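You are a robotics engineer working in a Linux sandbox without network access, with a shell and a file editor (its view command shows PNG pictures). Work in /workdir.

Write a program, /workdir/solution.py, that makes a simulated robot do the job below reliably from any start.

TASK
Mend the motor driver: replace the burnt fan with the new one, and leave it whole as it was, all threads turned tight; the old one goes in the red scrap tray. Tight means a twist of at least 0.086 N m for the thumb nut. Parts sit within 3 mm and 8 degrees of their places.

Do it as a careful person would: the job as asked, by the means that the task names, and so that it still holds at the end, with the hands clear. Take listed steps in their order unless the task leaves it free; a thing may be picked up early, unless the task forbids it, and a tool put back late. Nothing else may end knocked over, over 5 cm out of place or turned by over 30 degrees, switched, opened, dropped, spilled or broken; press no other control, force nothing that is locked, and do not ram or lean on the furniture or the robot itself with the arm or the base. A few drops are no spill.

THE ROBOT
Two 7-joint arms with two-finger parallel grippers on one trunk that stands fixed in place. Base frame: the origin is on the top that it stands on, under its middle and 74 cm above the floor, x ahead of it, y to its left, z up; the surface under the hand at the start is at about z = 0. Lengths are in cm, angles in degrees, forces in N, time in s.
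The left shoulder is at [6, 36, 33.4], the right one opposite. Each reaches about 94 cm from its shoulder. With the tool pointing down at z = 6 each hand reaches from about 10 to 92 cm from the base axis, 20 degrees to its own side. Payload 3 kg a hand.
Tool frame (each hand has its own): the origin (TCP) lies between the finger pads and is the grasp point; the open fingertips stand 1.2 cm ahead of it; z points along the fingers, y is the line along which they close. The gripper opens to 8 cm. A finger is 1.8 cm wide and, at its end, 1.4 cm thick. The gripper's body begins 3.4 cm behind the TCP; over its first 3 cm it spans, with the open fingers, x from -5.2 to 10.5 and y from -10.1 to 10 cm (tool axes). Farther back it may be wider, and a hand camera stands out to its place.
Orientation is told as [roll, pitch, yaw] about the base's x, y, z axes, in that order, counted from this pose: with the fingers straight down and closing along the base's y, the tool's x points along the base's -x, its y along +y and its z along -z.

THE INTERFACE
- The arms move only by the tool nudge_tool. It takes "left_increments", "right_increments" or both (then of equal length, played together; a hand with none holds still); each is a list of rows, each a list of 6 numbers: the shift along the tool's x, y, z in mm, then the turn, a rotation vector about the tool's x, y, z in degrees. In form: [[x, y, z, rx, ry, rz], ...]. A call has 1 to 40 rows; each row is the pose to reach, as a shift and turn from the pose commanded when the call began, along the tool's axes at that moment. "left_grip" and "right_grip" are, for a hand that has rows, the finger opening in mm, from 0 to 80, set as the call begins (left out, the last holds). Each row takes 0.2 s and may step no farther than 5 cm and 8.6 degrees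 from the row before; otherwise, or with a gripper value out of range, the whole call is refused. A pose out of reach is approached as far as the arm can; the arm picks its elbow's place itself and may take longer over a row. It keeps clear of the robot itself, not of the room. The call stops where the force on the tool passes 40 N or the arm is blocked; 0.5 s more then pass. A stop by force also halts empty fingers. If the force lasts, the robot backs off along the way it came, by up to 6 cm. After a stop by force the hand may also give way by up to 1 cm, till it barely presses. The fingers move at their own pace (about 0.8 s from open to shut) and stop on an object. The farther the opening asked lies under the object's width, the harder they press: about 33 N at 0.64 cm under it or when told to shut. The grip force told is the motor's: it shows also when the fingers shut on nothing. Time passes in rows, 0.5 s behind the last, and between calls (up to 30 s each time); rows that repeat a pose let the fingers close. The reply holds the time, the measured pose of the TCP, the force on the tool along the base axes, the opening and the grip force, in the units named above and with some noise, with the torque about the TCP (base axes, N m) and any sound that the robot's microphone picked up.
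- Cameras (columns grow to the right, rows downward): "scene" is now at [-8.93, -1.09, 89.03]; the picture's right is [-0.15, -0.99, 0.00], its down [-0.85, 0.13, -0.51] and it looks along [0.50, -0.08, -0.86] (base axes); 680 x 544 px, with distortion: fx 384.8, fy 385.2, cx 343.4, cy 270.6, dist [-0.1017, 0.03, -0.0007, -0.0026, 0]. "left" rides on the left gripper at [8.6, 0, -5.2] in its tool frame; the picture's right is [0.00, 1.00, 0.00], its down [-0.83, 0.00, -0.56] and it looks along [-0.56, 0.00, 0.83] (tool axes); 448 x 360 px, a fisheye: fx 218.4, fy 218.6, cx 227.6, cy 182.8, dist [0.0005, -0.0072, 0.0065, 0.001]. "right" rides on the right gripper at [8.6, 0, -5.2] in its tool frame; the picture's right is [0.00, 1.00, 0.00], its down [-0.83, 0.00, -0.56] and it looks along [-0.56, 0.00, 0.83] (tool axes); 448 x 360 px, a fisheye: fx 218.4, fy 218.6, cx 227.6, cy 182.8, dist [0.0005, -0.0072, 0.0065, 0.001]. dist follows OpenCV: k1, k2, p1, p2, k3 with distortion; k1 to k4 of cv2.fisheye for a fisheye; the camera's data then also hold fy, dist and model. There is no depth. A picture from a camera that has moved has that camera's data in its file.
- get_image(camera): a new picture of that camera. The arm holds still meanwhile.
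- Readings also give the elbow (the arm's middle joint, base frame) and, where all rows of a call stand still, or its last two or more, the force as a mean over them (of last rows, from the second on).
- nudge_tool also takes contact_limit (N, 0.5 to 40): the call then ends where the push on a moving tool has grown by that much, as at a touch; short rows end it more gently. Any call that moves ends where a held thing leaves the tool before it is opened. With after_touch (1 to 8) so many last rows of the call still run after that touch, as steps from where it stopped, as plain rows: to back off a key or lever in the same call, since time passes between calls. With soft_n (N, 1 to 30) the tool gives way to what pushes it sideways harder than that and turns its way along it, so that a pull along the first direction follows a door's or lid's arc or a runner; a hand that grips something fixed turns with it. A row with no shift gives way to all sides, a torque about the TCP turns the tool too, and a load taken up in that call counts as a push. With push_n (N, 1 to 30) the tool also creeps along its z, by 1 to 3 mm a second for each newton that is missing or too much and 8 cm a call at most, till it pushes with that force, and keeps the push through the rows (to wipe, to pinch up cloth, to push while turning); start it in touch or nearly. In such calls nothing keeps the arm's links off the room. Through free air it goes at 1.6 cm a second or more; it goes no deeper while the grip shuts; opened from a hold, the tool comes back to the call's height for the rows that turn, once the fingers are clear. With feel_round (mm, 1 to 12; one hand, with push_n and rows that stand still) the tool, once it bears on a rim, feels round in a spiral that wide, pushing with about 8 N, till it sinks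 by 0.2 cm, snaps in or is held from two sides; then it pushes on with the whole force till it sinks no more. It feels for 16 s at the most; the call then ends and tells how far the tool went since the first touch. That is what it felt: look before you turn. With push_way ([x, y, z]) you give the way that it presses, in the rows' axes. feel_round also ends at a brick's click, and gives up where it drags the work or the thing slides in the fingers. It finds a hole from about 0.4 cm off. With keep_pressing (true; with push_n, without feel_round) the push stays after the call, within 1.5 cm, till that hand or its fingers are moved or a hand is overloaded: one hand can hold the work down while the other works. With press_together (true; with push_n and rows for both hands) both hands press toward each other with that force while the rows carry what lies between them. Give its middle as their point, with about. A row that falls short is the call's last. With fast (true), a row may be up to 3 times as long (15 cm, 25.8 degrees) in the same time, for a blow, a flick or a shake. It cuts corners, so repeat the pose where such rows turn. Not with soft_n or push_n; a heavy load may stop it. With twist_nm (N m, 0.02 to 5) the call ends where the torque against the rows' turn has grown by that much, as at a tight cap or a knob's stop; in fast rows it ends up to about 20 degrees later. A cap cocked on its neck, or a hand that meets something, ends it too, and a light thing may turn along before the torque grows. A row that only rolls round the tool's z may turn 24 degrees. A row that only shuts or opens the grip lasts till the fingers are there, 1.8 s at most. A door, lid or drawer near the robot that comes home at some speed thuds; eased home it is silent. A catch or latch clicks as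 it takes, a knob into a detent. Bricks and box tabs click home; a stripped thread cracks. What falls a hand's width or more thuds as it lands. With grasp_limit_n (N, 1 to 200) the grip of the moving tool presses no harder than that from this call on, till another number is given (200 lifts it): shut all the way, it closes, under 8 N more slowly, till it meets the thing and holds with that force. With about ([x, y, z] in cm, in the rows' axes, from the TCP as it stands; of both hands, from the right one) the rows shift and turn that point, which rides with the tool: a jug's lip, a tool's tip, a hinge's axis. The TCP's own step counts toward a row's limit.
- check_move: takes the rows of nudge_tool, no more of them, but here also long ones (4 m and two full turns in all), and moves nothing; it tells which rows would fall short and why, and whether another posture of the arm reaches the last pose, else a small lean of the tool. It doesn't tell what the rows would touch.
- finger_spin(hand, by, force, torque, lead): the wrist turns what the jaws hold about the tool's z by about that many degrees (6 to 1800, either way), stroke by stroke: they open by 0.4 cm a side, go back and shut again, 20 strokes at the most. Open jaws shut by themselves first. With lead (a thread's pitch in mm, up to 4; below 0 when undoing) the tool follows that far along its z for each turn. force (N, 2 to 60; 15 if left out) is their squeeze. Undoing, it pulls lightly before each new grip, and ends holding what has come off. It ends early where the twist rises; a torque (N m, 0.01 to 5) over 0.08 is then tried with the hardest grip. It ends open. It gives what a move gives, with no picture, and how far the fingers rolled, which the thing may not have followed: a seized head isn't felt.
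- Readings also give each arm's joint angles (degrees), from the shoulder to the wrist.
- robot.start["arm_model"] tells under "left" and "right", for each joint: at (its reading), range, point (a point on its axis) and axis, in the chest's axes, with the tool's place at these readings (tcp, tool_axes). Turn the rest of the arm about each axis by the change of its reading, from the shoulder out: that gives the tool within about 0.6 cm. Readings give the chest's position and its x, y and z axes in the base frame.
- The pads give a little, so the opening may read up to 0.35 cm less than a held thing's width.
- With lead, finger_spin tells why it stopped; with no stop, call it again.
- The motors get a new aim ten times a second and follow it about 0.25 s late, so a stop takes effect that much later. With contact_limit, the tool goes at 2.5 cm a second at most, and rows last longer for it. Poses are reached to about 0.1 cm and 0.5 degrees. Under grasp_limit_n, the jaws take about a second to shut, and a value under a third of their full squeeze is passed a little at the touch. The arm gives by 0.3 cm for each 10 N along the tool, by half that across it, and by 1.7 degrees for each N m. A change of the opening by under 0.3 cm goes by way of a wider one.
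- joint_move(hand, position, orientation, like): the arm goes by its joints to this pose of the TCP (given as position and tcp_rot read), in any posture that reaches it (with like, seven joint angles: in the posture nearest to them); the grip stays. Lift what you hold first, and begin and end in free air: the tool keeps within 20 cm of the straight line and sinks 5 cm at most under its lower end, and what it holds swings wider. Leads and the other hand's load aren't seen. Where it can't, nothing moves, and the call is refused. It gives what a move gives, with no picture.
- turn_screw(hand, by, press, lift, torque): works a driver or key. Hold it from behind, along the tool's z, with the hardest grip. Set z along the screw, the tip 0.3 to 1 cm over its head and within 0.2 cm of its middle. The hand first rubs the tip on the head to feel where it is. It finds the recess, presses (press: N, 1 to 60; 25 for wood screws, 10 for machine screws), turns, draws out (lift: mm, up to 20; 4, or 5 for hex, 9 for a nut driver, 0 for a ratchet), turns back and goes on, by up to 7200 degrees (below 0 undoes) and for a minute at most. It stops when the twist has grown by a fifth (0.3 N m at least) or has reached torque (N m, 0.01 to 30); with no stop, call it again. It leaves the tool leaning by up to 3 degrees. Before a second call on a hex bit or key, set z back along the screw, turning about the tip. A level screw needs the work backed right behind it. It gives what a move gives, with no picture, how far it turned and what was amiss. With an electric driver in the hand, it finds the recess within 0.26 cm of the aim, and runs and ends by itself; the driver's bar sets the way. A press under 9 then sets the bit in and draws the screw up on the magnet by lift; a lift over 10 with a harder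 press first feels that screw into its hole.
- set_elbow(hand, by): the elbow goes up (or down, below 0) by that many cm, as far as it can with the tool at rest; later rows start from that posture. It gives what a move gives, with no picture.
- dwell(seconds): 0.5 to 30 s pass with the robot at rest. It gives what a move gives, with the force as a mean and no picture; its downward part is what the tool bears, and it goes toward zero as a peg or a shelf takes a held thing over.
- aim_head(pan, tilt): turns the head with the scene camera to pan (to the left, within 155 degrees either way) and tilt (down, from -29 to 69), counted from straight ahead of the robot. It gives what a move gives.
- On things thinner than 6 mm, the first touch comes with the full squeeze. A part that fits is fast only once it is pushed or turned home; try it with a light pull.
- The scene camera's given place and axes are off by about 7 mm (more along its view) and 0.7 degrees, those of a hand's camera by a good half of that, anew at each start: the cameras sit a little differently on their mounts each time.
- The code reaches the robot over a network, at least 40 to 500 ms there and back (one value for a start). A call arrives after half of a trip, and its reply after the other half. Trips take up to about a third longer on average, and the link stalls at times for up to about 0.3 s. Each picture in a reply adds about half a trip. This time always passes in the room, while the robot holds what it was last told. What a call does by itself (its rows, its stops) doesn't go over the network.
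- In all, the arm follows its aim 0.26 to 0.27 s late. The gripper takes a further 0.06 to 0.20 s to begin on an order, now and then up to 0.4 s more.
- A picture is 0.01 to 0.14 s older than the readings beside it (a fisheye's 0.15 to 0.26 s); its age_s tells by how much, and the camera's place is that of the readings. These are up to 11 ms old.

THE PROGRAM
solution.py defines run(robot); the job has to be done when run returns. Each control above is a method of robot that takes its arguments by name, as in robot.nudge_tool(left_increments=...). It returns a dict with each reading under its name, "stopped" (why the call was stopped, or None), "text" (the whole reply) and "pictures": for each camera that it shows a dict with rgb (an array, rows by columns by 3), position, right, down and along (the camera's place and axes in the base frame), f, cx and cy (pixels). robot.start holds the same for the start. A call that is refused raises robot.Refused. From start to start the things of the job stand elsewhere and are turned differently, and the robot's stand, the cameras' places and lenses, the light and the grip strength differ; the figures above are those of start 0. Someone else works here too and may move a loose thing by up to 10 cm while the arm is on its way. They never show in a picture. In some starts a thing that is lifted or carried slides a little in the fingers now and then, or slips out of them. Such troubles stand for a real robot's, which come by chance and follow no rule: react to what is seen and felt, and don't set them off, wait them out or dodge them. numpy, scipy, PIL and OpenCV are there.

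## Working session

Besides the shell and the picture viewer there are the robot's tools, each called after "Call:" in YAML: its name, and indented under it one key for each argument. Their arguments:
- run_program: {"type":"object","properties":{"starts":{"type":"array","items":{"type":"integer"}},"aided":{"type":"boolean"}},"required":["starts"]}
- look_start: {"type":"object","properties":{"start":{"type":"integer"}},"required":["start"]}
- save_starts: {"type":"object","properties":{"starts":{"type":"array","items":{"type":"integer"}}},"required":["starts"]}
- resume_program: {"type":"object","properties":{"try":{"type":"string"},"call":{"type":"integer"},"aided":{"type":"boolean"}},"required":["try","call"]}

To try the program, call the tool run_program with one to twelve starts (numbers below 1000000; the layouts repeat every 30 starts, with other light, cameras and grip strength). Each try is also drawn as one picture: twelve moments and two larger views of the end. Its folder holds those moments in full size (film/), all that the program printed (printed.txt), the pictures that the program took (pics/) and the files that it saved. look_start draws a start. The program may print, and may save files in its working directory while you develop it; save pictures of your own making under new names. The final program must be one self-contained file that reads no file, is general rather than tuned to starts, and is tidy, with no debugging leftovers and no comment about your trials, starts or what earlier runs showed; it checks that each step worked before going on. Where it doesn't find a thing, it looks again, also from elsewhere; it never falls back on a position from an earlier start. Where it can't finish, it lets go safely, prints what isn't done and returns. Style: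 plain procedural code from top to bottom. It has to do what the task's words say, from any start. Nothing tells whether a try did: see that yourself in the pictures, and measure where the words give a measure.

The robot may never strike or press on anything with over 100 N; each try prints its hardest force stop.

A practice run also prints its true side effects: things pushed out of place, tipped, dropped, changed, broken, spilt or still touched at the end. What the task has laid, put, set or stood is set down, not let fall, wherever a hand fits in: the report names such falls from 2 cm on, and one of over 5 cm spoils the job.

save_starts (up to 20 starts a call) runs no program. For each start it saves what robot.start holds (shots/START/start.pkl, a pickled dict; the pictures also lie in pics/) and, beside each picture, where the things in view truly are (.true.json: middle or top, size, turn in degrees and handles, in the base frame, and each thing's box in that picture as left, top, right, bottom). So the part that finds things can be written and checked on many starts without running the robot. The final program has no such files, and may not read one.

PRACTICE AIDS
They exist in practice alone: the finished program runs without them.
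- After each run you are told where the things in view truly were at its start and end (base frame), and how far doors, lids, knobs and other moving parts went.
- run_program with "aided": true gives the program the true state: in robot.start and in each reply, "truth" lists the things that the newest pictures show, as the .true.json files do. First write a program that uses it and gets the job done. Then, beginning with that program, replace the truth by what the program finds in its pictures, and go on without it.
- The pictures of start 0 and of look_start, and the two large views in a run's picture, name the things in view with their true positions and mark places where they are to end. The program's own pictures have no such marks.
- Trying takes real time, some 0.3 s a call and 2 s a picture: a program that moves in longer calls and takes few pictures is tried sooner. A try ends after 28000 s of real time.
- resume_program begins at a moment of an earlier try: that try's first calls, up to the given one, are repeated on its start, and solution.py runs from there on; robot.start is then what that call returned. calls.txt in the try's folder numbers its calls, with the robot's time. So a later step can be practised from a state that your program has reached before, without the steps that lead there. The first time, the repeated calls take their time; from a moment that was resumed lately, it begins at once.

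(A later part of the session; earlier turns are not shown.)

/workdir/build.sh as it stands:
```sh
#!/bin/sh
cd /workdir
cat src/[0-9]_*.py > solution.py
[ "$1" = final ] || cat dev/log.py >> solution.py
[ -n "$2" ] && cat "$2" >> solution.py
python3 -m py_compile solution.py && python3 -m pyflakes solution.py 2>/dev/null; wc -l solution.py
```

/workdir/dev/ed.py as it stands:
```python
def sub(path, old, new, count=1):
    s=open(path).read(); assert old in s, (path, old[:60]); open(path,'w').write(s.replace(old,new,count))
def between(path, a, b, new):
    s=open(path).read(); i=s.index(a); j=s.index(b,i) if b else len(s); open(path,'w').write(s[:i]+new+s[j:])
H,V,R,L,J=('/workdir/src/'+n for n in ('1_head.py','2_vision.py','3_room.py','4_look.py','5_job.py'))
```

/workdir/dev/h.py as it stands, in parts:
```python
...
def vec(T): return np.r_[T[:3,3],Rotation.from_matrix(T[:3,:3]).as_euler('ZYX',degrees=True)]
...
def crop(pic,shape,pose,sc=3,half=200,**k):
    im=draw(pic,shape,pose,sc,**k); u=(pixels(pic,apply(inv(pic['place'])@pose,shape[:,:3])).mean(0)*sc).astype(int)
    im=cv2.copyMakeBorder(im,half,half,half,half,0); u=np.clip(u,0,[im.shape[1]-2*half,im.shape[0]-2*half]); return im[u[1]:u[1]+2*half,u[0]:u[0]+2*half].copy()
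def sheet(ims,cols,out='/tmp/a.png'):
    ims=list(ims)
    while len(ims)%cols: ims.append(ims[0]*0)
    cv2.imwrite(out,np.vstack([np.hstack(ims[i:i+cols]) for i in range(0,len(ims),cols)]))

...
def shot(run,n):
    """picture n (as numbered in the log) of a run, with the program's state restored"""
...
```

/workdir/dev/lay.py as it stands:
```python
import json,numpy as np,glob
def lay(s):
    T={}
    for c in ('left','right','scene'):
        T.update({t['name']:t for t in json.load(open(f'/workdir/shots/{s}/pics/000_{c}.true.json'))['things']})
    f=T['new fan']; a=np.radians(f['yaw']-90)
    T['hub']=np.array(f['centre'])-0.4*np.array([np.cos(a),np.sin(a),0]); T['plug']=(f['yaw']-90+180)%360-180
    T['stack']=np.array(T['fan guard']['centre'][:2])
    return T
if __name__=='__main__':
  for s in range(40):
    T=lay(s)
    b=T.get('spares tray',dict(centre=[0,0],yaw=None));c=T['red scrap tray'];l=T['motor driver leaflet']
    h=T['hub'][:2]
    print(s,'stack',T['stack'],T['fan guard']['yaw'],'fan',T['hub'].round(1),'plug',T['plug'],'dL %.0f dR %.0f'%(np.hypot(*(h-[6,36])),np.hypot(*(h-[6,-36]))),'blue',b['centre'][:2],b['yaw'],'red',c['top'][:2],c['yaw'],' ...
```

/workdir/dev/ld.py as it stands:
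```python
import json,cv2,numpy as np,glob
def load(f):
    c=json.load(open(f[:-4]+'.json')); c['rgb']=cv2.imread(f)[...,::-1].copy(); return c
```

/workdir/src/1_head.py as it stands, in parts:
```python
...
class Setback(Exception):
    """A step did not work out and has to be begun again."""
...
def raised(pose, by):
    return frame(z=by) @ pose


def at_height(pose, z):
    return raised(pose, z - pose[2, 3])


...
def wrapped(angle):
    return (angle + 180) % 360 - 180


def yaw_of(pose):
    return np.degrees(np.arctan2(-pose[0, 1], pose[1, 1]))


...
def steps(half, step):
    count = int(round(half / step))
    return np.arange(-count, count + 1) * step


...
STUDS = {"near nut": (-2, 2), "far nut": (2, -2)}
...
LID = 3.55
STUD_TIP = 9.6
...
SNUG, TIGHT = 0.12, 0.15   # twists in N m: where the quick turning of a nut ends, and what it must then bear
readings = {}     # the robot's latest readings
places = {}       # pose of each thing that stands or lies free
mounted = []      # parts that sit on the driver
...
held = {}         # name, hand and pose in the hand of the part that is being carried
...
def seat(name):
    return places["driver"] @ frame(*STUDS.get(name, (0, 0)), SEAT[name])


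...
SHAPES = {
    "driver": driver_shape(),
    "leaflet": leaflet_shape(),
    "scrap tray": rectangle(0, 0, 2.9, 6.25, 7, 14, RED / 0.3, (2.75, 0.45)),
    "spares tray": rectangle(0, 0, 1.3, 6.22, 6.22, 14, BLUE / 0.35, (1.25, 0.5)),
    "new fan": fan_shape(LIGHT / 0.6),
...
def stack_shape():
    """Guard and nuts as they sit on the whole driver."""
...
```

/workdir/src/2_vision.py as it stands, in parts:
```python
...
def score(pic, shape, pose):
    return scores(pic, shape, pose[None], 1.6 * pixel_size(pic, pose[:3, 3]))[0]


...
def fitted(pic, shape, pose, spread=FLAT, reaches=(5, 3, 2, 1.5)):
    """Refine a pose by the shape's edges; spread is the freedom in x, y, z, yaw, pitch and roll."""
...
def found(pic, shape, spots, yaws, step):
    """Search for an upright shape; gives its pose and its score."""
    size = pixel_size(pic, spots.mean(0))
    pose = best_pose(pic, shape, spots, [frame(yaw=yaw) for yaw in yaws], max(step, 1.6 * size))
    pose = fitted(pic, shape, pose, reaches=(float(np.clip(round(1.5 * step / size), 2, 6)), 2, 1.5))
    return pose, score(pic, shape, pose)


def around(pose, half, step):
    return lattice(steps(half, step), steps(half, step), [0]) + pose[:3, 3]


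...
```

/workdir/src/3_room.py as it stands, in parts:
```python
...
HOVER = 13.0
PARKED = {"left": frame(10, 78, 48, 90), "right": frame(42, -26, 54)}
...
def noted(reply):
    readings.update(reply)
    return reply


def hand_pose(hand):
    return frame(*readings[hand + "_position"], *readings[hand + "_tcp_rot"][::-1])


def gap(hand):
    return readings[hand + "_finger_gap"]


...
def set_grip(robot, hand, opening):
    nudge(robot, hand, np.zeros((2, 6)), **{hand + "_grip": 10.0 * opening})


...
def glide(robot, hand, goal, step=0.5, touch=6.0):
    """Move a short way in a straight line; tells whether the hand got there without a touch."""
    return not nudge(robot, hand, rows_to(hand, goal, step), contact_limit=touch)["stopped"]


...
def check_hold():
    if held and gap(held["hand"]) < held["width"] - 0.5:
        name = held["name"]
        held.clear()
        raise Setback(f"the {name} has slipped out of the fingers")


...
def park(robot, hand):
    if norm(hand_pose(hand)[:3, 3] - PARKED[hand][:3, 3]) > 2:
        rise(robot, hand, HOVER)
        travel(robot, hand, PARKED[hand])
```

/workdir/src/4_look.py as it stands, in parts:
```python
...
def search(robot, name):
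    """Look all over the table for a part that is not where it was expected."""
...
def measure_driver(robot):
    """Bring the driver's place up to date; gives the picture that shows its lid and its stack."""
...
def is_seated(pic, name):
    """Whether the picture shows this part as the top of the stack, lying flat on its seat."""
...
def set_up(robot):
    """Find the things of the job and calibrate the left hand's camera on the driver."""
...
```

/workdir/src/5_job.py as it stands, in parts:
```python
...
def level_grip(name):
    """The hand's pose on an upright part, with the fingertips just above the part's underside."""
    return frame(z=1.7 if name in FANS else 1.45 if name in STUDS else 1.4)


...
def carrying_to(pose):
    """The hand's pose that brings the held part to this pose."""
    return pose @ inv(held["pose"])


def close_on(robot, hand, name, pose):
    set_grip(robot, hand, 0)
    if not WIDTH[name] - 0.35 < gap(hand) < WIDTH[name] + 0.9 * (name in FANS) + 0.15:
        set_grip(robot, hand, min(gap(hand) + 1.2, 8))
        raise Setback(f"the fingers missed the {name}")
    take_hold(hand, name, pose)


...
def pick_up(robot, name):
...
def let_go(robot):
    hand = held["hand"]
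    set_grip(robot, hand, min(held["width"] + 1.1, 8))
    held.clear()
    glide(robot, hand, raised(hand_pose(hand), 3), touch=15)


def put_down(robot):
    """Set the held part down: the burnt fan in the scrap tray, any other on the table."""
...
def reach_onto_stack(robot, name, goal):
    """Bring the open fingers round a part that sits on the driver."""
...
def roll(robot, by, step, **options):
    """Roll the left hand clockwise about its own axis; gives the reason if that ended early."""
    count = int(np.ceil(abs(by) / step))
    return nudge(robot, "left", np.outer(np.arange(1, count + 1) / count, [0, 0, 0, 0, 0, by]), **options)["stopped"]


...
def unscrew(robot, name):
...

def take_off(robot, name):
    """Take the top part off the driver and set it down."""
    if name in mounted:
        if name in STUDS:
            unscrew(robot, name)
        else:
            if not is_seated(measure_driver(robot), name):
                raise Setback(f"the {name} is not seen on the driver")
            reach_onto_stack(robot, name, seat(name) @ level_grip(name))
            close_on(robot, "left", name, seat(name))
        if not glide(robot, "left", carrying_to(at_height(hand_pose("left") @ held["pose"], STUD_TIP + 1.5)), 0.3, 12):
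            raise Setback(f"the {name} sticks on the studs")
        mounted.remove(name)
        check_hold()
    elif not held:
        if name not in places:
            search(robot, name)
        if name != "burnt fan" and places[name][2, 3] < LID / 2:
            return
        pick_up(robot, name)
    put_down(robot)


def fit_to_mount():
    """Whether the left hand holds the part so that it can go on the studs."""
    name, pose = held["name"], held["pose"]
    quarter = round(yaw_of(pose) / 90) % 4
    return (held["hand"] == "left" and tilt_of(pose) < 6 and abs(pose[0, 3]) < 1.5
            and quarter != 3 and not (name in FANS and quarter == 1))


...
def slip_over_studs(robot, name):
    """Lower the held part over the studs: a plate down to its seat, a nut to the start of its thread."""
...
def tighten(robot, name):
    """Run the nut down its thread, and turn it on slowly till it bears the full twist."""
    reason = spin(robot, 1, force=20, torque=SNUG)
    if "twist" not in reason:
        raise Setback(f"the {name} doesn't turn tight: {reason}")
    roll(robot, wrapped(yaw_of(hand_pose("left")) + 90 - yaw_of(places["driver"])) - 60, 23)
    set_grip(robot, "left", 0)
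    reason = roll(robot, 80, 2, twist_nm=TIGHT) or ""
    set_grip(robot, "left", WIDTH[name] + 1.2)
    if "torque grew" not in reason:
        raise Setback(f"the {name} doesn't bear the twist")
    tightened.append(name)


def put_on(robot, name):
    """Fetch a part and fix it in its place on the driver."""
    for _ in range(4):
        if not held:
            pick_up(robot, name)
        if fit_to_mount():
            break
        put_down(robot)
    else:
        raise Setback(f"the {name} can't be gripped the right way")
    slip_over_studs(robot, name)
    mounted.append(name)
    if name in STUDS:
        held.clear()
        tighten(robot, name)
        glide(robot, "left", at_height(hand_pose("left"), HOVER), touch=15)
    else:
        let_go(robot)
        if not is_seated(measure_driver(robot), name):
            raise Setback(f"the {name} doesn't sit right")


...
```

```bash
cd /workdir && cat > /tmp/e.py <<'E'
exec(open('dev/ed.py').read())
sub(J,'count = int(np.ceil(abs(by) / step))','count = int(abs(by) / step) + 1')
sub(J,'roll(robot, wrapped(yaw_of(hand_pose("left")) + 90 - yaw_of(places["driver"])) - 60, 23)','roll(robot, wrapped(yaw_of(hand_pose("left")) - yaw_of(places["driver"]) + 90) - 90, 23)')
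sub(J,'reason = roll(robot, 80, 2, twist_nm=TIGHT) or ""','reason = roll(robot, 78, 2, twist_nm=TIGHT) or ""')
between(J,'def take_off','def fit_to_mount','''def lift_off(robot, name):
    """Take the top part of the stack in the left hand and draw it off the studs."""
    if name in STUDS:
        unscrew(robot, name)
    else:
        if not is_seated(measure_driver(robot), name):
            raise Setback(f"the {name} is not seen on the driver")
        reach_onto_stack(robot, name, seat(name) @ level_grip(name))
        close_on(robot, "left", name, seat(name))
    free = glide(robot, "left", carrying_to(at_height(hand_pose("left") @ held["pose"], STUD_TIP + 1.5)), 0.3, 12)
    check_hold()
    if not free:
        raise Setback(f"the {name} sticks on the studs")
    mounted.remove(name)


def take_off(robot, name):
    """Take a part off the driver and set it down."""
    if name in mounted:
        lift_off(robot, name)
    elif not held:
        if name not in places:
            search(robot, name)
        if name != "burnt fan" and places[name][2, 3] < LID / 2:
            return
        pick_up(robot, name)
    put_down(robot)


''')
between(J,'def put_on',None,'''def fetch(robot, name):
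    """Get the part into the left hand, in a grip with which it can go on the studs."""
    for _ in range(4):
        if not held:
            pick_up(robot, name)
        if fit_to_mount():
            return
        put_down(robot)
    raise Setback(f"the {name} can't be gripped the right way")


def put_on(robot, name):
    """Fetch a part and fix it in its place on the driver."""
    if name not in mounted:
        fetch(robot, name)
        slip_over_studs(robot, name)
        mounted.append(name)
        if name in STUDS:
            held.clear()
        else:
            let_go(robot)
    elif name in STUDS:
        measure_driver(robot)
        reach_onto_stack(robot, name, raised(seat(name) @ level_grip(name), 0.2))
    if name in STUDS:
        tighten(robot, name)
        glide(robot, "left", at_height(hand_pose("left"), HOVER), touch=15)
    elif not is_seated(measure_driver(robot), name):
        raise Setback(f"the {name} doesn't sit right")


JOB = ([(take_off, name) for name in ("near nut", "far nut", "guard", "filter", "burnt fan")]
       + [(put_on, name) for name in ("new fan", "filter", "guard", "far nut", "near nut")])


def back_off(robot):
    """Lift the hands out of the work; only a part that is free stays in the fingers."""
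    if held and held["name"] in mounted:
        held.clear()
    for hand in PARKED:
        if hand_pose(hand)[2, 3] < HOVER - 0.3:
            if held.get("hand") != hand and readings[hand + "_finger_force"] > 3 and gap(hand) > 0.5:
                set_grip(robot, hand, min(gap(hand) + 1.2, 8))
            glide(robot, hand, at_height(hand_pose(hand), HOVER), touch=15)


def run(robot):
    noted(robot.start)
    mounted[:] = ["burnt fan", "filter", "guard", *STUDS]
    set_up(robot)
    for step, name in JOB:
        for _ in range(4):
            try:
                step(robot, name)
                break
            except Setback as setback:
                print(f"Trying again: {setback}.")
                back_off(robot)
        else:
            print("Not done:", step.__name__, name)
            return
    park(robot, "left")
    print("The driver is mended.")
''')
E
python3 /tmp/e.py && ./build.sh dev
```

```text
1372 solution.py
```

Call:
run_program:
  starts: [1,3,4,6,7,8,9,10,11,12,13,14]
  aided: true

```text
start 1: the program ran to its end; ended at 194 s after 68 calls; force stops 0; side effects: none; picture: runs/022_start1/film.png
truly, at the start (base frame, cm): new fan middle [25.2, 25.3, 1.4], turned -159.0 degrees; dust filter middle [32.1, 1.3, 7.4], turned -90.0 degrees; fan guard middle [32.1, 1.3, 8.3], turned -90.0 degrees; thumb nut middle [30.1, 3.3, 9.5], turned -90.0 degrees; thumb nut middle [34.1, -0.7, 9.5], turned -90.0 degrees; burnt fan middle [31.7, 1.3, 6.0], turned -90.0 degrees; red scrap tray top [28.1, -23.5, 0.4], turned -71.0 degrees; motor driver leaflet middle [60.9, 10.5, 13.3], turned -86.0 degrees; motor driver middle [31.0, 3.8, 4.8], turned -90.0 degrees; scrap tray middle [28.1, -23.5, 1.5], turned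 -71.0 degrees
truly, at the end (base frame, cm): new fan middle [25.2, 25.3, 1.4], turned -159.0 degrees; dust filter middle [32.0, 1.3, 7.4], turned -90.0 degrees; fan guard middle [32.0, 1.3, 8.3], turned -90.0 degrees; thumb nut middle [30.0, 3.4, 9.6], turned -89.0 degrees; thumb nut middle [34.0, -0.7, 9.5], turned -90.0 degrees; burnt fan middle [31.6, 1.3, 6.0], turned -90.0 degrees; red scrap tray top [28.1, -23.5, 0.4], turned -71.0 degrees; motor driver middle [30.9, 3.8, 4.8], turned -90.0 degrees; new fan rotor middle [25.3, 25.0, 1.4], turned to -0.0 degrees (shut 0.0, open 360.0); spares tray middle [23.9, 27.0, 0.7], turned -93.0 degrees; scrap tray middle [28.1, -23.5, 1.5], turned -71.0 degrees; motor driver leaflet middle [60.9, 10.5, 13.3], turned -86.0 degrees
truly, parts that move: new fan rotor turns from 0 (shut) to 360 (open) degrees: -0 at the start, -0 to -0 on the way, -0 at the end

start 3: the program ran to its end; ended at 209 s after 66 calls; force stops 0; side effects: none; picture: runs/022_start3/film.png
truly, at the start (base frame, cm): new fan middle [39.1, 7.0, 1.0], turned -23.0 degrees; dust filter middle [27.1, 6.3, 7.4], turned -90.0 degrees; fan guard middle [27.1, 6.3, 8.3], turned -90.0 degrees; thumb nut middle [25.1, 8.3, 9.5], turned -90.0 degrees; thumb nut middle [29.1, 4.3, 9.5], turned -90.0 degrees; burnt fan middle [26.7, 6.3, 6.0], turned -90.0 degrees; red scrap tray top [25.3, -13.2, 0.4], turned -122.0 degrees; motor driver leaflet middle [55.9, 4.2, 13.3], turned -91.0 degrees
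truly, at the end (base frame, cm): new fan middle [39.1, 7.0, 1.0], turned -23.0 degrees; dust filter middle [27.1, 6.3, 7.4], turned -90.0 degrees; fan guard middle [27.1, 6.3, 8.3], turned -90.0 degrees; thumb nut middle [25.1, 8.3, 9.6], turned -90.0 degrees; thumb nut middle [29.1, 4.3, 9.5], turned -90.0 degrees; burnt fan middle [26.7, 6.3, 6.0], turned -90.0 degrees; red scrap tray top [25.3, -13.2, 0.4], turned -122.0 degrees; motor driver middle [26.0, 8.8, 4.8], turned -90.0 degrees; new fan rotor middle [39.2, 7.4, 1.0], turned to 0.0 degrees (shut 0.0, open 360.0); spares tray middle [23.9, 27.6, 0.7], turned -65.0 degrees; scrap tray middle [25.3, -13.2, 1.5], turned -122.0 degrees; motor driver leaflet middle [55.9, 4.2, 13.3], turned -91.0 degrees
truly, parts that move: new fan rotor turns from 0 (shut) to 360 (open) degrees: 0 at the start, 0 to 0 on the way, 0 at the end

start 4: the program ran to its end; ended at 194 s after 73 calls; force stops 0; side effects: none; picture: runs/022_start4/film.png
truly, at the start (base frame, cm): new fan middle [31.9, 18.2, 1.0], turned -26.0 degrees; dust filter middle [22.1, 1.3, 7.4], turned -90.0 degrees; fan guard middle [22.1, 1.3, 8.3], turned -90.0 degrees; thumb nut middle [20.1, 3.3, 9.5], turned -90.0 degrees; thumb nut middle [24.1, -0.7, 9.5], turned -90.0 degrees; burnt fan middle [21.7, 1.3, 6.0], turned -90.0 degrees; red scrap tray top [24.4, -20.3, 0.4], turned -74.0 degrees; motor driver leaflet middle [48.5, 1.0, 13.3], turned -87.0 degrees; new fan rotor middle [32.1, 18.6, 1.0], turned to -0.0 degrees (shut 0.0, open 360.0); scrap tray middle [24.4, -20.3, 1.5], turned -74.0 degrees; motor driver middle [21.0, 3.8, 4.8], turned -90.0 degrees; spares tray middle [18.9, 22.9, 0.7], turned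 -90.0 degrees
truly, at the end (base frame, cm): new fan middle [31.9, 18.2, 1.0], turned -26.0 degrees; dust filter middle [22.1, 1.3, 7.4], turned -90.0 degrees; fan guard middle [22.1, 1.3, 8.3], turned -90.0 degrees; thumb nut middle [20.1, 3.3, 9.6], turned -89.0 degrees; thumb nut middle [24.1, -0.7, 9.5], turned -90.0 degrees; burnt fan middle [21.7, 1.3, 6.0], turned -90.0 degrees; red scrap tray top [24.4, -20.3, 0.4], turned -74.0 degrees; motor driver middle [21.0, 3.8, 4.8], turned -90.0 degrees; new fan rotor middle [32.1, 18.6, 1.0], turned to -0.0 degrees (shut 0.0, open 360.0); spares tray middle [18.9, 22.9, 0.7], turned -90.0 degrees; scrap tray middle [24.4, -20.3, 1.5], turned -74.0 degrees; motor driver leaflet middle [48.5, 1.0, 13.3], turned -87.0 degrees
truly, parts that move: new fan rotor turns from 0 (shut) to 360 (open) degrees: -0 at the start, -0 to -0 on the way, -0 at the end

start 6: the program ran to its end; ended at 191 s after 66 calls; force stops 0; side effects: none; picture: runs/022_start6/film.png
truly, at the start (base frame, cm): new fan middle [14.3, 18.5, 1.0], turned 6.0 degrees; dust filter middle [27.1, -3.7, 7.4], turned -90.0 degrees; fan guard middle [27.1, -3.7, 8.3], turned -90.0 degrees; thumb nut middle [25.1, -1.7, 9.5], turned -90.0 degrees; thumb nut middle [29.1, -5.7, 9.5], turned -90.0 degrees; burnt fan middle [26.7, -3.7, 6.0], turned -90.0 degrees; red scrap tray top [23.7, -21.4, 0.4], turned -70.0 degrees; motor driver leaflet middle [52.0, -0.5, 13.3], turned -84.0 degrees; scrap tray middle [23.7, -21.4, 1.5], turned -70.0 degrees; spares tray middle [29.4, 25.0, 0.7], turned -59.0 degrees
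truly, at the end (base frame, cm): new fan middle [14.3, 18.5, 1.0], turned 6.0 degrees; dust filter middle [27.1, -3.7, 7.4], turned -90.0 degrees; fan guard middle [27.1, -3.7, 8.3], turned -90.0 degrees; thumb nut middle [25.1, -1.7, 9.6], turned -89.0 degrees; thumb nut middle [29.1, -5.7, 9.5], turned -90.0 degrees; burnt fan middle [26.7, -3.7, 6.0], turned -90.0 degrees; red scrap tray top [23.7, -21.4, 0.4], turned -70.0 degrees; motor driver middle [26.0, -1.2, 4.8], turned -90.0 degrees; scrap tray middle [23.7, -21.4, 1.5], turned -70.0 degrees; new fan rotor middle [14.2, 18.9, 1.0], turned to -0.0 degrees (shut 0.0, open 360.0); motor driver leaflet middle [52.0, -0.5, 13.3], turned -84.0 degrees; spares tray middle [29.4, 25.0, 0.7], turned -59.0 degrees
truly, parts that move: new fan rotor turns from 0 (shut) to 360 (open) degrees: -0 at the start, -0 to -0 on the way, -0 at the end

start 7: the program ran to its end; ended at 187 s after 65 calls; force stops 0; side effects: none; picture: runs/022_start7/film.png
truly, at the start (base frame, cm): new fan middle [20.4, 22.1, 1.0], turned 89.0 degrees; dust filter middle [27.1, 6.3, 7.4], turned -90.0 degrees; fan guard middle [27.1, 6.3, 8.3], turned -90.0 degrees; thumb nut middle [25.1, 8.3, 9.5], turned -90.0 degrees; thumb nut middle [29.1, 4.3, 9.5], turned -90.0 degrees; burnt fan middle [26.7, 6.3, 6.0], turned -90.0 degrees; red scrap tray top [28.6, -22.1, 0.4], turned -67.0 degrees; motor driver leaflet middle [49.5, 15.5, 13.3], turned -92.0 degrees; scrap tray middle [28.6, -22.1, 1.5], turned -67.0 degrees; spares tray middle [20.8, 34.1, 0.7], turned -90.0 degrees; new fan rotor middle [20.0, 22.1, 1.0], turned to -0.0 degrees (shut 0.0, open 360.0); motor driver middle [26.0, 8.8,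 4.8], turned -90.0 degrees
truly, at the end (base frame, cm): new fan middle [20.4, 22.1, 1.0], turned 89.0 degrees; dust filter middle [27.1, 6.3, 7.4], turned -90.0 degrees; fan guard middle [27.1, 6.3, 8.3], turned -90.0 degrees; thumb nut middle [25.1, 8.3, 9.6], turned -89.0 degrees; thumb nut middle [29.1, 4.3, 9.5], turned -90.0 degrees; burnt fan middle [26.7, 6.3, 6.0], turned -90.0 degrees; red scrap tray top [28.6, -22.1, 0.4], turned -67.0 degrees; motor driver middle [26.0, 8.8, 4.8], turned -90.0 degrees; new fan rotor middle [20.0, 22.1, 1.0], turned to -0.0 degrees (shut 0.0, open 360.0); motor driver leaflet middle [49.5, 15.5, 13.3], turned -92.0 degrees; spares tray middle [20.8, 34.1, 0.7], turned -90.0 degrees; scrap tray middle [28.6, -22.1, 1.5], turned -67.0 degrees
truly, parts that move: new fan rotor turns from 0 (shut) to 360 (open) degrees: -0 at the start, -0 to -0 on the way, -0 at the end

start 8: the program ran to its end; ended at 186 s after 77 calls; force stops 0; side effects: none; picture: runs/022_start8/film.png
truly, at the start (base frame, cm): new fan middle [12.1, 23.3, 1.0], turned -167.0 degrees; dust filter middle [27.1, 6.3, 7.4], turned -90.0 degrees; fan guard middle [27.1, 6.3, 8.3], turned -90.0 degrees; thumb nut middle [25.1, 8.3, 9.5], turned -90.0 degrees; thumb nut middle [29.1, 4.3, 9.5], turned -90.0 degrees; burnt fan middle [26.7, 6.3, 6.0], turned -90.0 degrees; red scrap tray top [23.9, -13.4, 0.4], turned -107.0 degrees; motor driver leaflet middle [48.7, -3.8, 13.3], turned -92.0 degrees; spares tray middle [29.7, 35.1, 0.7], turned -79.0 degrees; scrap tray middle [23.9, -13.4, 1.5], turned -107.0 degrees
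truly, at the end (base frame, cm): new fan middle [12.1, 23.3, 1.0], turned -167.0 degrees; dust filter middle [27.1, 6.3, 7.4], turned -90.0 degrees; fan guard middle [27.1, 6.3, 8.3], turned -90.0 degrees; thumb nut middle [25.1, 8.3, 9.6], turned -90.0 degrees; thumb nut middle [29.1, 4.3, 9.5], turned -90.0 degrees; burnt fan middle [26.7, 6.3, 6.0], turned -90.0 degrees; red scrap tray top [23.9, -13.4, 0.4], turned -107.0 degrees; motor driver middle [26.0, 8.8, 4.8], turned -90.0 degrees; new fan rotor middle [12.2, 22.9, 1.0], turned to -0.0 degrees (shut 0.0, open 360.0); scrap tray middle [23.9, -13.4, 1.5], turned -107.0 degrees; motor driver leaflet middle [48.7, -3.8, 13.3], turned -92.0 degrees; spares tray middle [29.7, 35.1, 0.7], turned -79.0 degrees
truly, parts that move: new fan rotor turns from 0 (shut) to 360 (open) degrees: -0 at the start, -0 to -0 on the way, -0 at the end

start 9: the program ran to its end; ended at 183 s after 70 calls; force stops 0; side effects: none; picture: runs/022_start9/film.png
truly, at the start (base frame, cm): new fan middle [42.5, 18.8, 1.0], turned -112.0 degrees; dust filter middle [32.1, 6.3, 7.4], turned -90.0 degrees; fan guard middle [32.1, 6.3, 8.3], turned -90.0 degrees; thumb nut middle [30.1, 8.3, 9.5], turned -90.0 degrees; thumb nut middle [34.1, 4.3, 9.5], turned -90.0 degrees; burnt fan middle [31.7, 6.3, 6.0], turned -90.0 degrees; red scrap tray top [36.0, -21.2, 0.4], turned -78.0 degrees; motor driver leaflet middle [59.7, 14.9, 13.3], turned -94.0 degrees; new fan rotor middle [42.8, 18.7, 1.0], turned to -0.0 degrees (shut 0.0, open 360.0); spares tray middle [35.5, 33.6, 0.7], turned -59.0 degrees; scrap tray middle [36.0, -21.2, 1.5], turned -78.0 degrees
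truly, at the end (base frame, cm): new fan middle [42.5, 18.8, 1.0], turned -112.0 degrees; dust filter middle [32.1, 6.3, 7.4], turned -90.0 degrees; fan guard middle [32.1, 6.3, 8.3], turned -90.0 degrees; thumb nut middle [30.1, 8.3, 9.6], turned -90.0 degrees; thumb nut middle [34.1, 4.3, 9.5], turned -90.0 degrees; burnt fan middle [31.7, 6.3, 6.0], turned -90.0 degrees; red scrap tray top [36.0, -21.2, 0.4], turned -78.0 degrees; motor driver middle [31.0, 8.8, 4.8], turned -90.0 degrees; new fan rotor middle [42.8, 18.7, 1.0], turned to -0.0 degrees (shut 0.0, open 360.0); spares tray middle [35.5, 33.6, 0.7], turned -59.0 degrees; motor driver leaflet middle [59.7, 14.9, 13.3], turned -94.0 degrees; scrap tray middle [36.0, -21.2, 1.5], turned -78.0 degrees
truly, parts that move: new fan rotor turns from 0 (shut) to 360 (open) degrees: -0 at the start, -0 to -0 on the way, -0 at the end

start 10: the program ran to its end; ended at 184 s after 69 calls; force stops 0; side effects: none; picture: runs/022_start10/film.png
truly, at the start (base frame, cm): new fan middle [25.2, 25.5, 1.4], turned -79.0 degrees; dust filter middle [27.1, -3.7, 7.4], turned -90.0 degrees; fan guard middle [27.1, -3.7, 8.3], turned -90.0 degrees; thumb nut middle [25.1, -1.7, 9.5], turned -90.0 degrees; thumb nut middle [29.1, -5.7, 9.5], turned -90.0 degrees; burnt fan middle [26.7, -3.7, 6.0], turned -90.0 degrees; red scrap tray top [25.1, -22.0, 0.4], turned -81.0 degrees; motor driver leaflet middle [49.5, -2.1, 13.3], turned -89.0 degrees; scrap tray middle [25.1, -22.0, 1.5], turned -81.0 degrees
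truly, at the end (base frame, cm): new fan middle [25.2, 25.5, 1.4], turned -79.0 degrees; dust filter middle [27.1, -3.7, 7.4], turned -90.0 degrees; fan guard middle [27.1, -3.7, 8.3], turned -90.0 degrees; thumb nut middle [25.1, -1.7, 9.6], turned -90.0 degrees; thumb nut middle [29.1, -5.7, 9.5], turned -90.0 degrees; burnt fan middle [26.7, -3.7, 6.0], turned -90.0 degrees; red scrap tray top [25.1, -22.0, 0.4], turned -81.0 degrees; motor driver middle [26.0, -1.2, 4.8], turned -90.0 degrees; scrap tray middle [25.1, -22.0, 1.5], turned -81.0 degrees; motor driver leaflet middle [49.5, -2.1, 13.3], turned -89.0 degrees; new fan rotor middle [25.6, 25.6, 1.4], turned to -0.0 degrees (shut 0.0, open 360.0); spares tray middle [25.2, 25.6, 0.7], turned -87.0 degrees
truly, parts that move: new fan rotor turns from 0 (shut) to 360 (open) degrees: -0 at the start, -0 to -0 on the way, -0 at the end

start 11: the program crashed; ended at 40 s after 22 calls; force stops 0; side effects: none; picture: runs/022_start11/film.png
truly, at the start (base frame, cm): new fan middle [9.3, 20.4, 1.0], turned 49.0 degrees; dust filter middle [27.1, -3.7, 7.4], turned -90.0 degrees; fan guard middle [27.1, -3.7, 8.3], turned -90.0 degrees; thumb nut middle [25.1, -1.7, 9.5], turned -90.0 degrees; thumb nut middle [29.1, -5.7, 9.5], turned -90.0 degrees; burnt fan middle [26.7, -3.7, 6.0], turned -90.0 degrees; red scrap tray top [23.5, -22.0, 0.4], turned -62.0 degrees; motor driver leaflet middle [49.9, 5.5, 13.3], turned -73.0 degrees; scrap tray middle [23.5, -22.0, 1.5], turned -62.0 degrees
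truly, at the end (base frame, cm): new fan middle [9.3, 20.4, 1.0], turned 49.0 degrees; dust filter middle [27.1, -3.7, 7.4], turned -90.0 degrees; fan guard middle [27.1, -3.7, 8.3], turned -90.0 degrees; thumb nut middle [25.1, -1.7, 9.5], turned -90.0 degrees; thumb nut middle [29.1, -5.7, 9.5], turned -90.0 degrees; burnt fan middle [26.7, -3.7, 6.0], turned -90.0 degrees; red scrap tray top [23.5, -22.0, 0.4], turned -62.0 degrees; motor driver middle [26.0, -1.2, 4.8], turned -90.0 degrees; motor driver leaflet middle [49.9, 5.5, 13.3], turned -73.0 degrees; scrap tray middle [23.5, -22.0, 1.5], turned -62.0 degrees; spares tray middle [26.0, 22.8, 0.7], turned -90.0 degrees; new fan rotor middle [9.0, 20.6, 1.0], turned to -0.0 degrees (shut 0.0, open 360.0)
truly, parts that move: new fan rotor turns from 0 (shut) to 360 (open) degrees: -0 at the start, -0 to -0 on the way, -0 at the end
                                                      
                                                                                                    
                                                                                                    
                                                                                                    
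                                                                                                    
                                                                                                    
                                                                                                    
                                                                                                    
                                                                                                    
                                                                                                    
                                                                                                    
                                                                                                    
                                                                                                    
                                                                                                    
                                                                                                    
                                                                                                    
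                                                                                                    
Traceback (most recent call last):
  File "solution.py", line 1368, in run
    try: _run(robot)
         ~~~~^^^^^^^
  File "solution.py", line 1285, in run
    set_up(robot)
    ~~~~~~^^^^^^^
  File "solution.py", line 1322, in g
    try: r = f(*a, **k)
             ~^^^^^^^^^
  File "solution.py", line 869, in set_up
    driver = calibrate(robot, "left")
  File "solution.py", line 1322, in g
    try: r = f(*a, **k)
             ~^^^^^^^^^
  File "solution.py", line 799, in calibrate
    raise Setback(f"the {hand} camera doesn't see the driver")
<run_path>.Setback: the left camera doesn't see the driver

start 12: the program crashed; ended at 35 s after 18 calls; force stops 0; side effects: none; picture: runs/022_start12/film.png
truly, at the start (base frame, cm): new fan middle [30.7, 24.0, 1.0], turned 9.0 degrees; dust filter middle [22.1, 6.3, 7.4], turned -90.0 degrees; fan guard middle [22.1, 6.3, 8.3], turned -90.0 degrees; thumb nut middle [20.1, 8.3, 9.5], turned -90.0 degrees; thumb nut middle [24.1, 4.3, 9.5], turned -90.0 degrees; burnt fan middle [21.7, 6.3, 6.0], turned -90.0 degrees; red scrap tray top [21.9, -23.0, 0.4], turned -57.0 degrees; motor driver leaflet middle [48.9, 9.6, 13.3], turned -100.0 degrees; new fan rotor middle [30.6, 24.4, 1.0], turned to -0.0 degrees (shut 0.0, open 360.0); spares tray middle [22.8, 33.4, 0.7], turned -104.0 degrees
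truly, at the end (base frame, cm): new fan middle [30.7, 24.0, 1.0], turned 9.0 degrees; dust filter middle [22.1, 6.3, 7.4], turned -90.0 degrees; fan guard middle [22.1, 6.3, 8.3], turned -90.0 degrees; thumb nut middle [20.1, 8.3, 9.5], turned -90.0 degrees; thumb nut middle [24.1, 4.3, 9.5], turned -90.0 degrees; burnt fan middle [21.7, 6.3, 6.0], turned -90.0 degrees; red scrap tray top [21.9, -23.0, 0.4], turned -57.0 degrees; motor driver middle [21.0, 8.8, 4.8], turned -90.0 degrees; motor driver leaflet middle [48.9, 9.6, 13.3], turned -100.0 degrees; new fan rotor middle [30.6, 24.4, 1.0], turned to -0.0 degrees (shut 0.0, open 360.0); spares tray middle [22.8, 33.4, 0.7], turned -104.0 degrees; scrap tray middle [21.9, -23.0, 1.5], turned -57.0 degrees
truly, parts that move: new fan rotor turns from 0 (shut) to 360 (open) degrees: -0 at the start, -0 to -0 on the way, -0 at the end
                                                      
                                                                                                    
                                                                                                    
                                                                                                    
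                                                                                                    
                                                                                                    
                                                                                                    
                                                                                                    
                                                                                                    
                                                                                                    
                                                                                                    
                                                                                                    
                                                                                                    
                                                                                                    
                                                                                                    
                                                                                                    
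                                                                                                    
Traceback (most recent call last):
  File "solution.py", line 1368, in run
    try: _run(robot)
         ~~~~^^^^^^^
  File "solution.py", line 1285, in run
    set_up(robot)
    ~~~~~~^^^^^^^
  File "solution.py", line 1322, in g
    try: r = f(*a, **k)
             ~^^^^^^^^^
  File "solution.py", line 869, in set_up
    driver = calibrate(robot, "left")
  File "solution.py", line 1322, in g
    try: r = f(*a, **k)
             ~^^^^^^^^^
  File "solution.py", line 799, in calibrate
    raise Setback(f"the {hand} camera doesn't see the driver")
<run_path>.Setback: the left camera doesn't see the driver

start 13: the program ran to its end; ended at 212 s after 72 calls; force stops 0; side effects: none; picture: runs/022_start13/film.png
truly, at the start (base frame, cm): new fan middle [41.5, 35.7, 1.0], turned 72.0 degrees; dust filter middle [32.1, 6.3, 7.4], turned -90.0 degrees; fan guard middle [32.1, 6.3, 8.3], turned -90.0 degrees; thumb nut middle [30.1, 8.3, 9.5], turned -90.0 degrees; thumb nut middle [34.1, 4.3, 9.5], turned -90.0 degrees; burnt fan middle [31.7, 6.3, 6.0], turned -90.0 degrees; red scrap tray top [28.7, -11.9, 0.4], turned -98.0 degrees; new fan rotor middle [41.1, 35.8, 1.0], turned to -0.0 degrees (shut 0.0, open 360.0); motor driver leaflet middle [59.9, 14.4, 13.3], turned -94.0 degrees; spares tray middle [27.3, 28.9, 0.7], turned -93.0 degrees; scrap tray middle [28.7, -11.9, 1.5], turned -98.0 degrees
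truly, at the end (base frame, cm): new fan middle [41.5, 35.7, 1.0], turned 72.0 degrees; dust filter middle [32.0, 6.4, 7.4], turned -91.0 degrees; fan guard middle [32.0, 6.4, 8.3], turned -91.0 degrees; thumb nut middle [30.0, 8.4, 9.6], turned -87.0 degrees; thumb nut middle [34.0, 4.3, 9.5], turned -91.0 degrees; burnt fan middle [31.6, 6.4, 6.0], turned -91.0 degrees; red scrap tray top [28.7, -11.9, 0.4], turned -98.0 degrees; motor driver middle [30.9, 8.9, 4.8], turned -91.0 degrees; scrap tray middle [28.7, -11.9, 1.5], turned -98.0 degrees; spares tray middle [27.3, 28.9, 0.7], turned -93.0 degrees; motor driver leaflet middle [59.9, 14.4, 13.3], turned -94.0 degrees; new fan rotor middle [41.1, 35.8, 1.0], turned to -0.0 degrees (shut 0.0, open 360.0)
truly, parts that move: new fan rotor turns from 0 (shut) to 360 (open) degrees: -0 at the start, -0 to -0 on the way, -0 at the end

start 14: the program ran to its end; ended at 183 s after 70 calls; force stops 0; side effects: none; picture: runs/022_start14/film.png
truly, at the start (base frame, cm): new fan middle [20.0, 10.4, 1.0], turned 177.0 degrees; dust filter middle [32.1, 6.3, 7.4], turned -90.0 degrees; fan guard middle [32.1, 6.3, 8.3], turned -90.0 degrees; thumb nut middle [30.1, 8.3, 9.5], turned -90.0 degrees; thumb nut middle [34.1, 4.3, 9.5], turned -90.0 degrees; burnt fan middle [31.7, 6.3, 6.0], turned -90.0 degrees; red scrap tray top [27.6, -18.8, 0.4], turned -101.0 degrees; motor driver leaflet middle [56.4, -3.3, 13.3], turned -95.0 degrees; spares tray middle [35.3, 34.9, 0.7], turned -105.0 degrees; motor driver middle [31.0, 8.8, 4.8], turned -90.0 degrees; scrap tray middle [27.6, -18.8, 1.5], turned -101.0 degrees
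truly, at the end (base frame, cm): new fan middle [20.0, 10.4, 1.0], turned 177.0 degrees; dust filter middle [32.1, 6.3, 7.4], turned -90.0 degrees; fan guard middle [32.1, 6.3, 8.3], turned -90.0 degrees; thumb nut middle [30.1, 8.3, 9.6], turned -91.0 degrees; thumb nut middle [34.1, 4.3, 9.5], turned -90.0 degrees; burnt fan middle [31.7, 6.3, 6.0], turned -90.0 degrees; red scrap tray top [27.6, -18.8, 0.4], turned -101.0 degrees; motor driver middle [31.0, 8.8, 4.8], turned -90.0 degrees; new fan rotor middle [19.9, 10.0, 1.0], turned to 0.0 degrees (shut 0.0, open 360.0); motor driver leaflet middle [56.4, -3.3, 13.3], turned -95.0 degrees; scrap tray middle [27.6, -18.8, 1.5], turned -101.0 degrees; spares tray middle [35.3, 34.9, 0.7], turned -105.0 degrees
truly, parts that move: new fan rotor turns from 0 (shut) to 360 (open) degrees: 0 at the start, 0 to 0 on the way, 0 at the end
```

```bash
cd /workdir; grep -v '^ *$' runs/022_start1/printed.txt | cut -c1-260 | sed -n '20,42p'; for s in 11 12; do grep -v '^ *$' runs/022_start$s/printed.txt | cut -c1-160 | head -22; done
```

```text
    43   calibrate left -> [32.1,1.3,0.0,0.47,-0.0,0.0] 
    43  > unscrew near nut
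    45   travel left [36.67,4.34,13.0,0.47,-0.0,0.0] -> None at [36.69,4.33,13.01,0.6,0.0,-0.1] j3 2 gap 8.01 F[-0.3, -0.6, 0.1] T0.02 
    46   picture 8 left 
    46   aligned_by_lid pic [32.1,1.3,0.0,0.47,-0.0,0.0] -> [32.1,1.3,0.0,0.46,-0.0,0.0] 
    48   set_grip left 3.20 -> None at [36.69,4.33,13.0,0.6,0.0,-0.1] j3 2 gap 3.19 F[0.1, -0.3, -1.0] T0.03 
    54   travel left [30.08,3.28,13.0,-179.54,0.0,-0.0] -> None at [30.11,3.27,13.0,-179.7,0.0,0.0] j3 14 gap 3.19 F[-0.6, -0.1, 0.6] T-0.02 
    55   settle left [30.08,3.28,11.95,-179.54,0.0,-0.0] -> None at [30.09,3.3,11.88,-179.6,-0.1,0.0] j3 14 gap 3.19 F[1.0, -0.3, 0.1] T0.01 
    57   glide left [30.08,3.28,10.25,-179.54,0.0,-0.0] 0.30 4 -> True at [30.1,3.31,10.3,-179.6,0.0,0.0] j3 13 gap 3.19 F[0.1, -0.4, 0.1] T0.03 
    70   roll 180 23 -> None at [30.09,3.32,10.38,-179.9,-0.1,0.1] j3 19 gap 3.18 F[0.1, -0.7, 0.7] T0.01 
    70   route None cpu 5.0 [33.3, 4.9, 19.3, 155.1, -4.3, 20.2, -123.3]
    70   ! travel left [30.1,3.32,10.34,-179.6,0.0,0.0] the left hand has no clear way
    70   ! spin -1 force=35 the left hand has no clear way
    70   ! unscrew near nut the left hand has no clear way
Trying again: the left hand has no clear way.
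    77  glide left [30.09,3.32,13.0,-179.9,-0.1,0.1] touch=15 -> True at [30.05,3.37,12.99,-179.4,-0.1,0.1] j3 20 gap 3.18 F[0.4, 0.4, 1.1] T-0.02 
    77  > unscrew near nut
    82   travel left [36.67,4.34,13.0,0.46,-0.0,0.0] -> None at [36.64,4.39,13.0,0.4,0.0,-0.2] j3 0 gap 3.18 F[0.3, 1.0, 0.0] T0.01 
    84   picture 9 left thumb nut (30.1, 3.3, 9.5) y90.0 t0
    84   aligned_by_lid pic [32.1,1.3,0.0,0.46,-0.0,0.0] -> [32.09,1.33,0.0,0.39,-0.0,0.0] 
    85   set_grip left 3.20 -> None at [36.64,4.39,13.0,0.3,0.0,-0.2] j3 0 gap 3.18 F[-0.1, -0.3, 1.1] T-0.01 
    90   travel left [30.07,3.32,13.0,-179.61,0.0,-0.0] -> None at [30.03,3.31,13.0,-179.7,0.2,0.1] j3 12 gap 3.18 F[-0.1, 0.0, 0.1] T0.01 
    92   settle left [30.07,3.32,11.95,-179.61,0.0,-0.0] -> None at [30.05,3.31,12.09,-179.6,0.2,0.1] j3 12 gap 3.18 F[-0.5, 0.3, 0.1] T0.03 
     0  > set_up 
     0   survey pic (driver leaflet scrap tray spares tray) -> () 
     8   spotted pic new fan 0.40 -> [9.41,20.09,-0.0,138.93,-0.0,-0.0] 
     8   > calibrate left
    13    travel right [42.0,-26.0,54.0,0.0,0.0,0.0] -> None at [41.98,-26.0,54.0,0.0,-0.2,0.0] j3 0 gap 7.98 F[-0.6, 0.0, 0.3] T0.0 
    13    route [[32, -4, 25, -3], [32, -4, 19, -3]] cpu 1.2 
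    17    travel left [32.29,-4.48,19.0,-3.24,-0.0,-0.0] -> None at [32.3,-4.49,18.98,-3.1,0.2,-0.2] j3 4 gap 7.99 F[0.2, 0.0, -0.3] T-0.02 
    19    picture 1 left new fan (9.3, 20.4, 1.0) y49.0 t0; dust filter (27.1, -3.7, 7.4) y-90.0 t0; fan guard (27.1, -3.7, 8.3) y-90.0 t0; thumb nut (25.1, -1.
    20    travel left [26.32,-3.45,13.0,-1.24,-0.0,0.0] -> None at [26.31,-3.48,12.92,-1.1,-0.2,0.2] j3 7 gap 7.99 F[0.3, -0.3, -0.3] T-0.04 
    22    picture 2 left 
    25    travel left [26.28,-5.45,13.0,-91.24,0.0,0.0] -> None at [26.31,-5.39,12.97,-91.2,0.1,0.1] j3 -0 gap 7.99 F[0.5, -0.4, -0.1] T-0.03 
    26    picture 3 left 
    29    travel left [26.32,-3.45,13.0,178.76,0.0,-0.0] -> None at [26.32,-3.46,13.02,178.5,0.1,0.2] j3 9 gap 7.99 F[0.0, -0.3, -0.2] T0.02 
    30    picture 4 left 
    32    travel left [21.72,-3.35,14.0,178.76,0.0,-0.0] -> None at [21.67,-3.35,14.05,178.7,0.2,0.2] j3 12 gap 7.99 F[0.1, -0.6, -0.6] T0.0 
    33    picture 5 left 
    38    travel left [30.92,-3.55,14.0,-1.24,-0.0,0.0] -> None at [30.92,-3.5,14.01,-1.0,0.0,0.0] j3 3 gap 7.99 F[-0.6, -0.6, 0.0] T-0.01 
    39    picture 6 left 
    39    ! calibrate left the left camera doesn't see the driver
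    39   ! set_up  the left camera doesn't see the driver
cameras {'left': '[-8.64,0.06,5.2,90.04,-0.04,145.78]', 'right': '[-8.66,0.0,5.2,90.05,-0.02,145.78]', 'scene': '[0.0,0.0,0.0,0.0,0.0,0.0]'}
Traceback (most recent call last):
cameras {'left': '[-8.66,0.03,5.22,90.02,0.05,145.74]', 'right': '[-8.62,0.03,5.19,90.02,0.07,145.72]', 'scene': '[0.0,0.0,0.0,0.0,0.0,0.0]'}
Traceback (most recent call last):
```

```bash
cd /workdir && cat > /tmp/t.py <<'E'
exec(open('/workdir/dev/h.py').read())
ims=[]
for s,ns,xy in ((11,(1,2,3,4),(27.1,-3.7)),(12,(1,2,3,4),(22.1,6.3))):
  for n in ns:
    pic=shot('022_start%d'%s,n); shape=stack_shape()
    if n==1:
        start=places['driver']; start,v=found(pic, SHAPES["driver"], around(start, 11, 0.3), yaw_of(start) + steps(6, 3), 0.3); print('start',vec(start).round(2),v)
    pose,value=found(pic, shape, around(start, 1.4, 0.1), [yaw_of(start)], 0.1)
    p2=fitted(pic, shape, pose, (0.5, 0.5, 0.5, 2, 1, 1), (3, 2))
    print(s,n,vec(pose).round(2),round(value,2),vec(p2).round(2),round(score(pic,shape,p2),2),np.nanmedian(pic['rgb'],axis=(0,1)))
    ims.append(crop(pic,shape,p2,sc=2,half=160))
sheet(ims,4)
E
python3 /tmp/t.py
```

```text
start [26.32 -3.45  0.   -1.24 -0.    0.  ] 0.6056032466391722
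11 1 [26.71 -3.74  0.    0.57 -0.   -0.  ] 0.52 [26.44 -3.69  0.75  0.1   0.11 -0.38] 1.0 [110.  94.  82.]
11 2 [27.31 -3.48  0.    0.12 -0.   -0.  ] 0.29 [27.49 -3.6  -0.03 -0.35 -1.23 -0.95] 0.43 [107.  92.  80.]
11 3 [27.02 -3.78 -0.    0.74 -0.    0.  ] 0.28 [27.03 -3.86 -0.12  0.58 -0.19 -0.1 ] 0.31 [119. 103.  89.]
11 4 [27.   -4.02  0.   -1.7  -0.    0.  ] 0.36 [26.77 -3.95 -0.12 -0.03  0.72  0.24] 0.45 [117. 101.  88.]
start [21.69  5.99  0.   -0.71  0.    0.  ] 0.5292135839505742
12 1 [22.09  6.21  0.   -0.26 -0.   -0.  ] 0.45 [21.86  6.17  0.69 -0.55 -0.03 -0.39] 1.0 [79. 75. 67.]
12 2 [22.66  6.48  0.    1.57 -0.   -0.  ] 0.33 [22.97  6.28 -0.09 -0.86 -1.21 -0.83] 0.43 [79. 75. 67.]
12 3 [21.91  5.79 -0.   -1.02 -0.    0.  ] 0.26 [21.88  5.67 -0.11 -1.11  0.08 -0.18] 0.26 [81. 75. 68.]
12 4 [21.43  6.37  0.    1.79  0.    0.  ] 0.35 [21.59  6.45  0.13  1.39 -0.21  0.53] 0.48 [78. 75. 67.]
```

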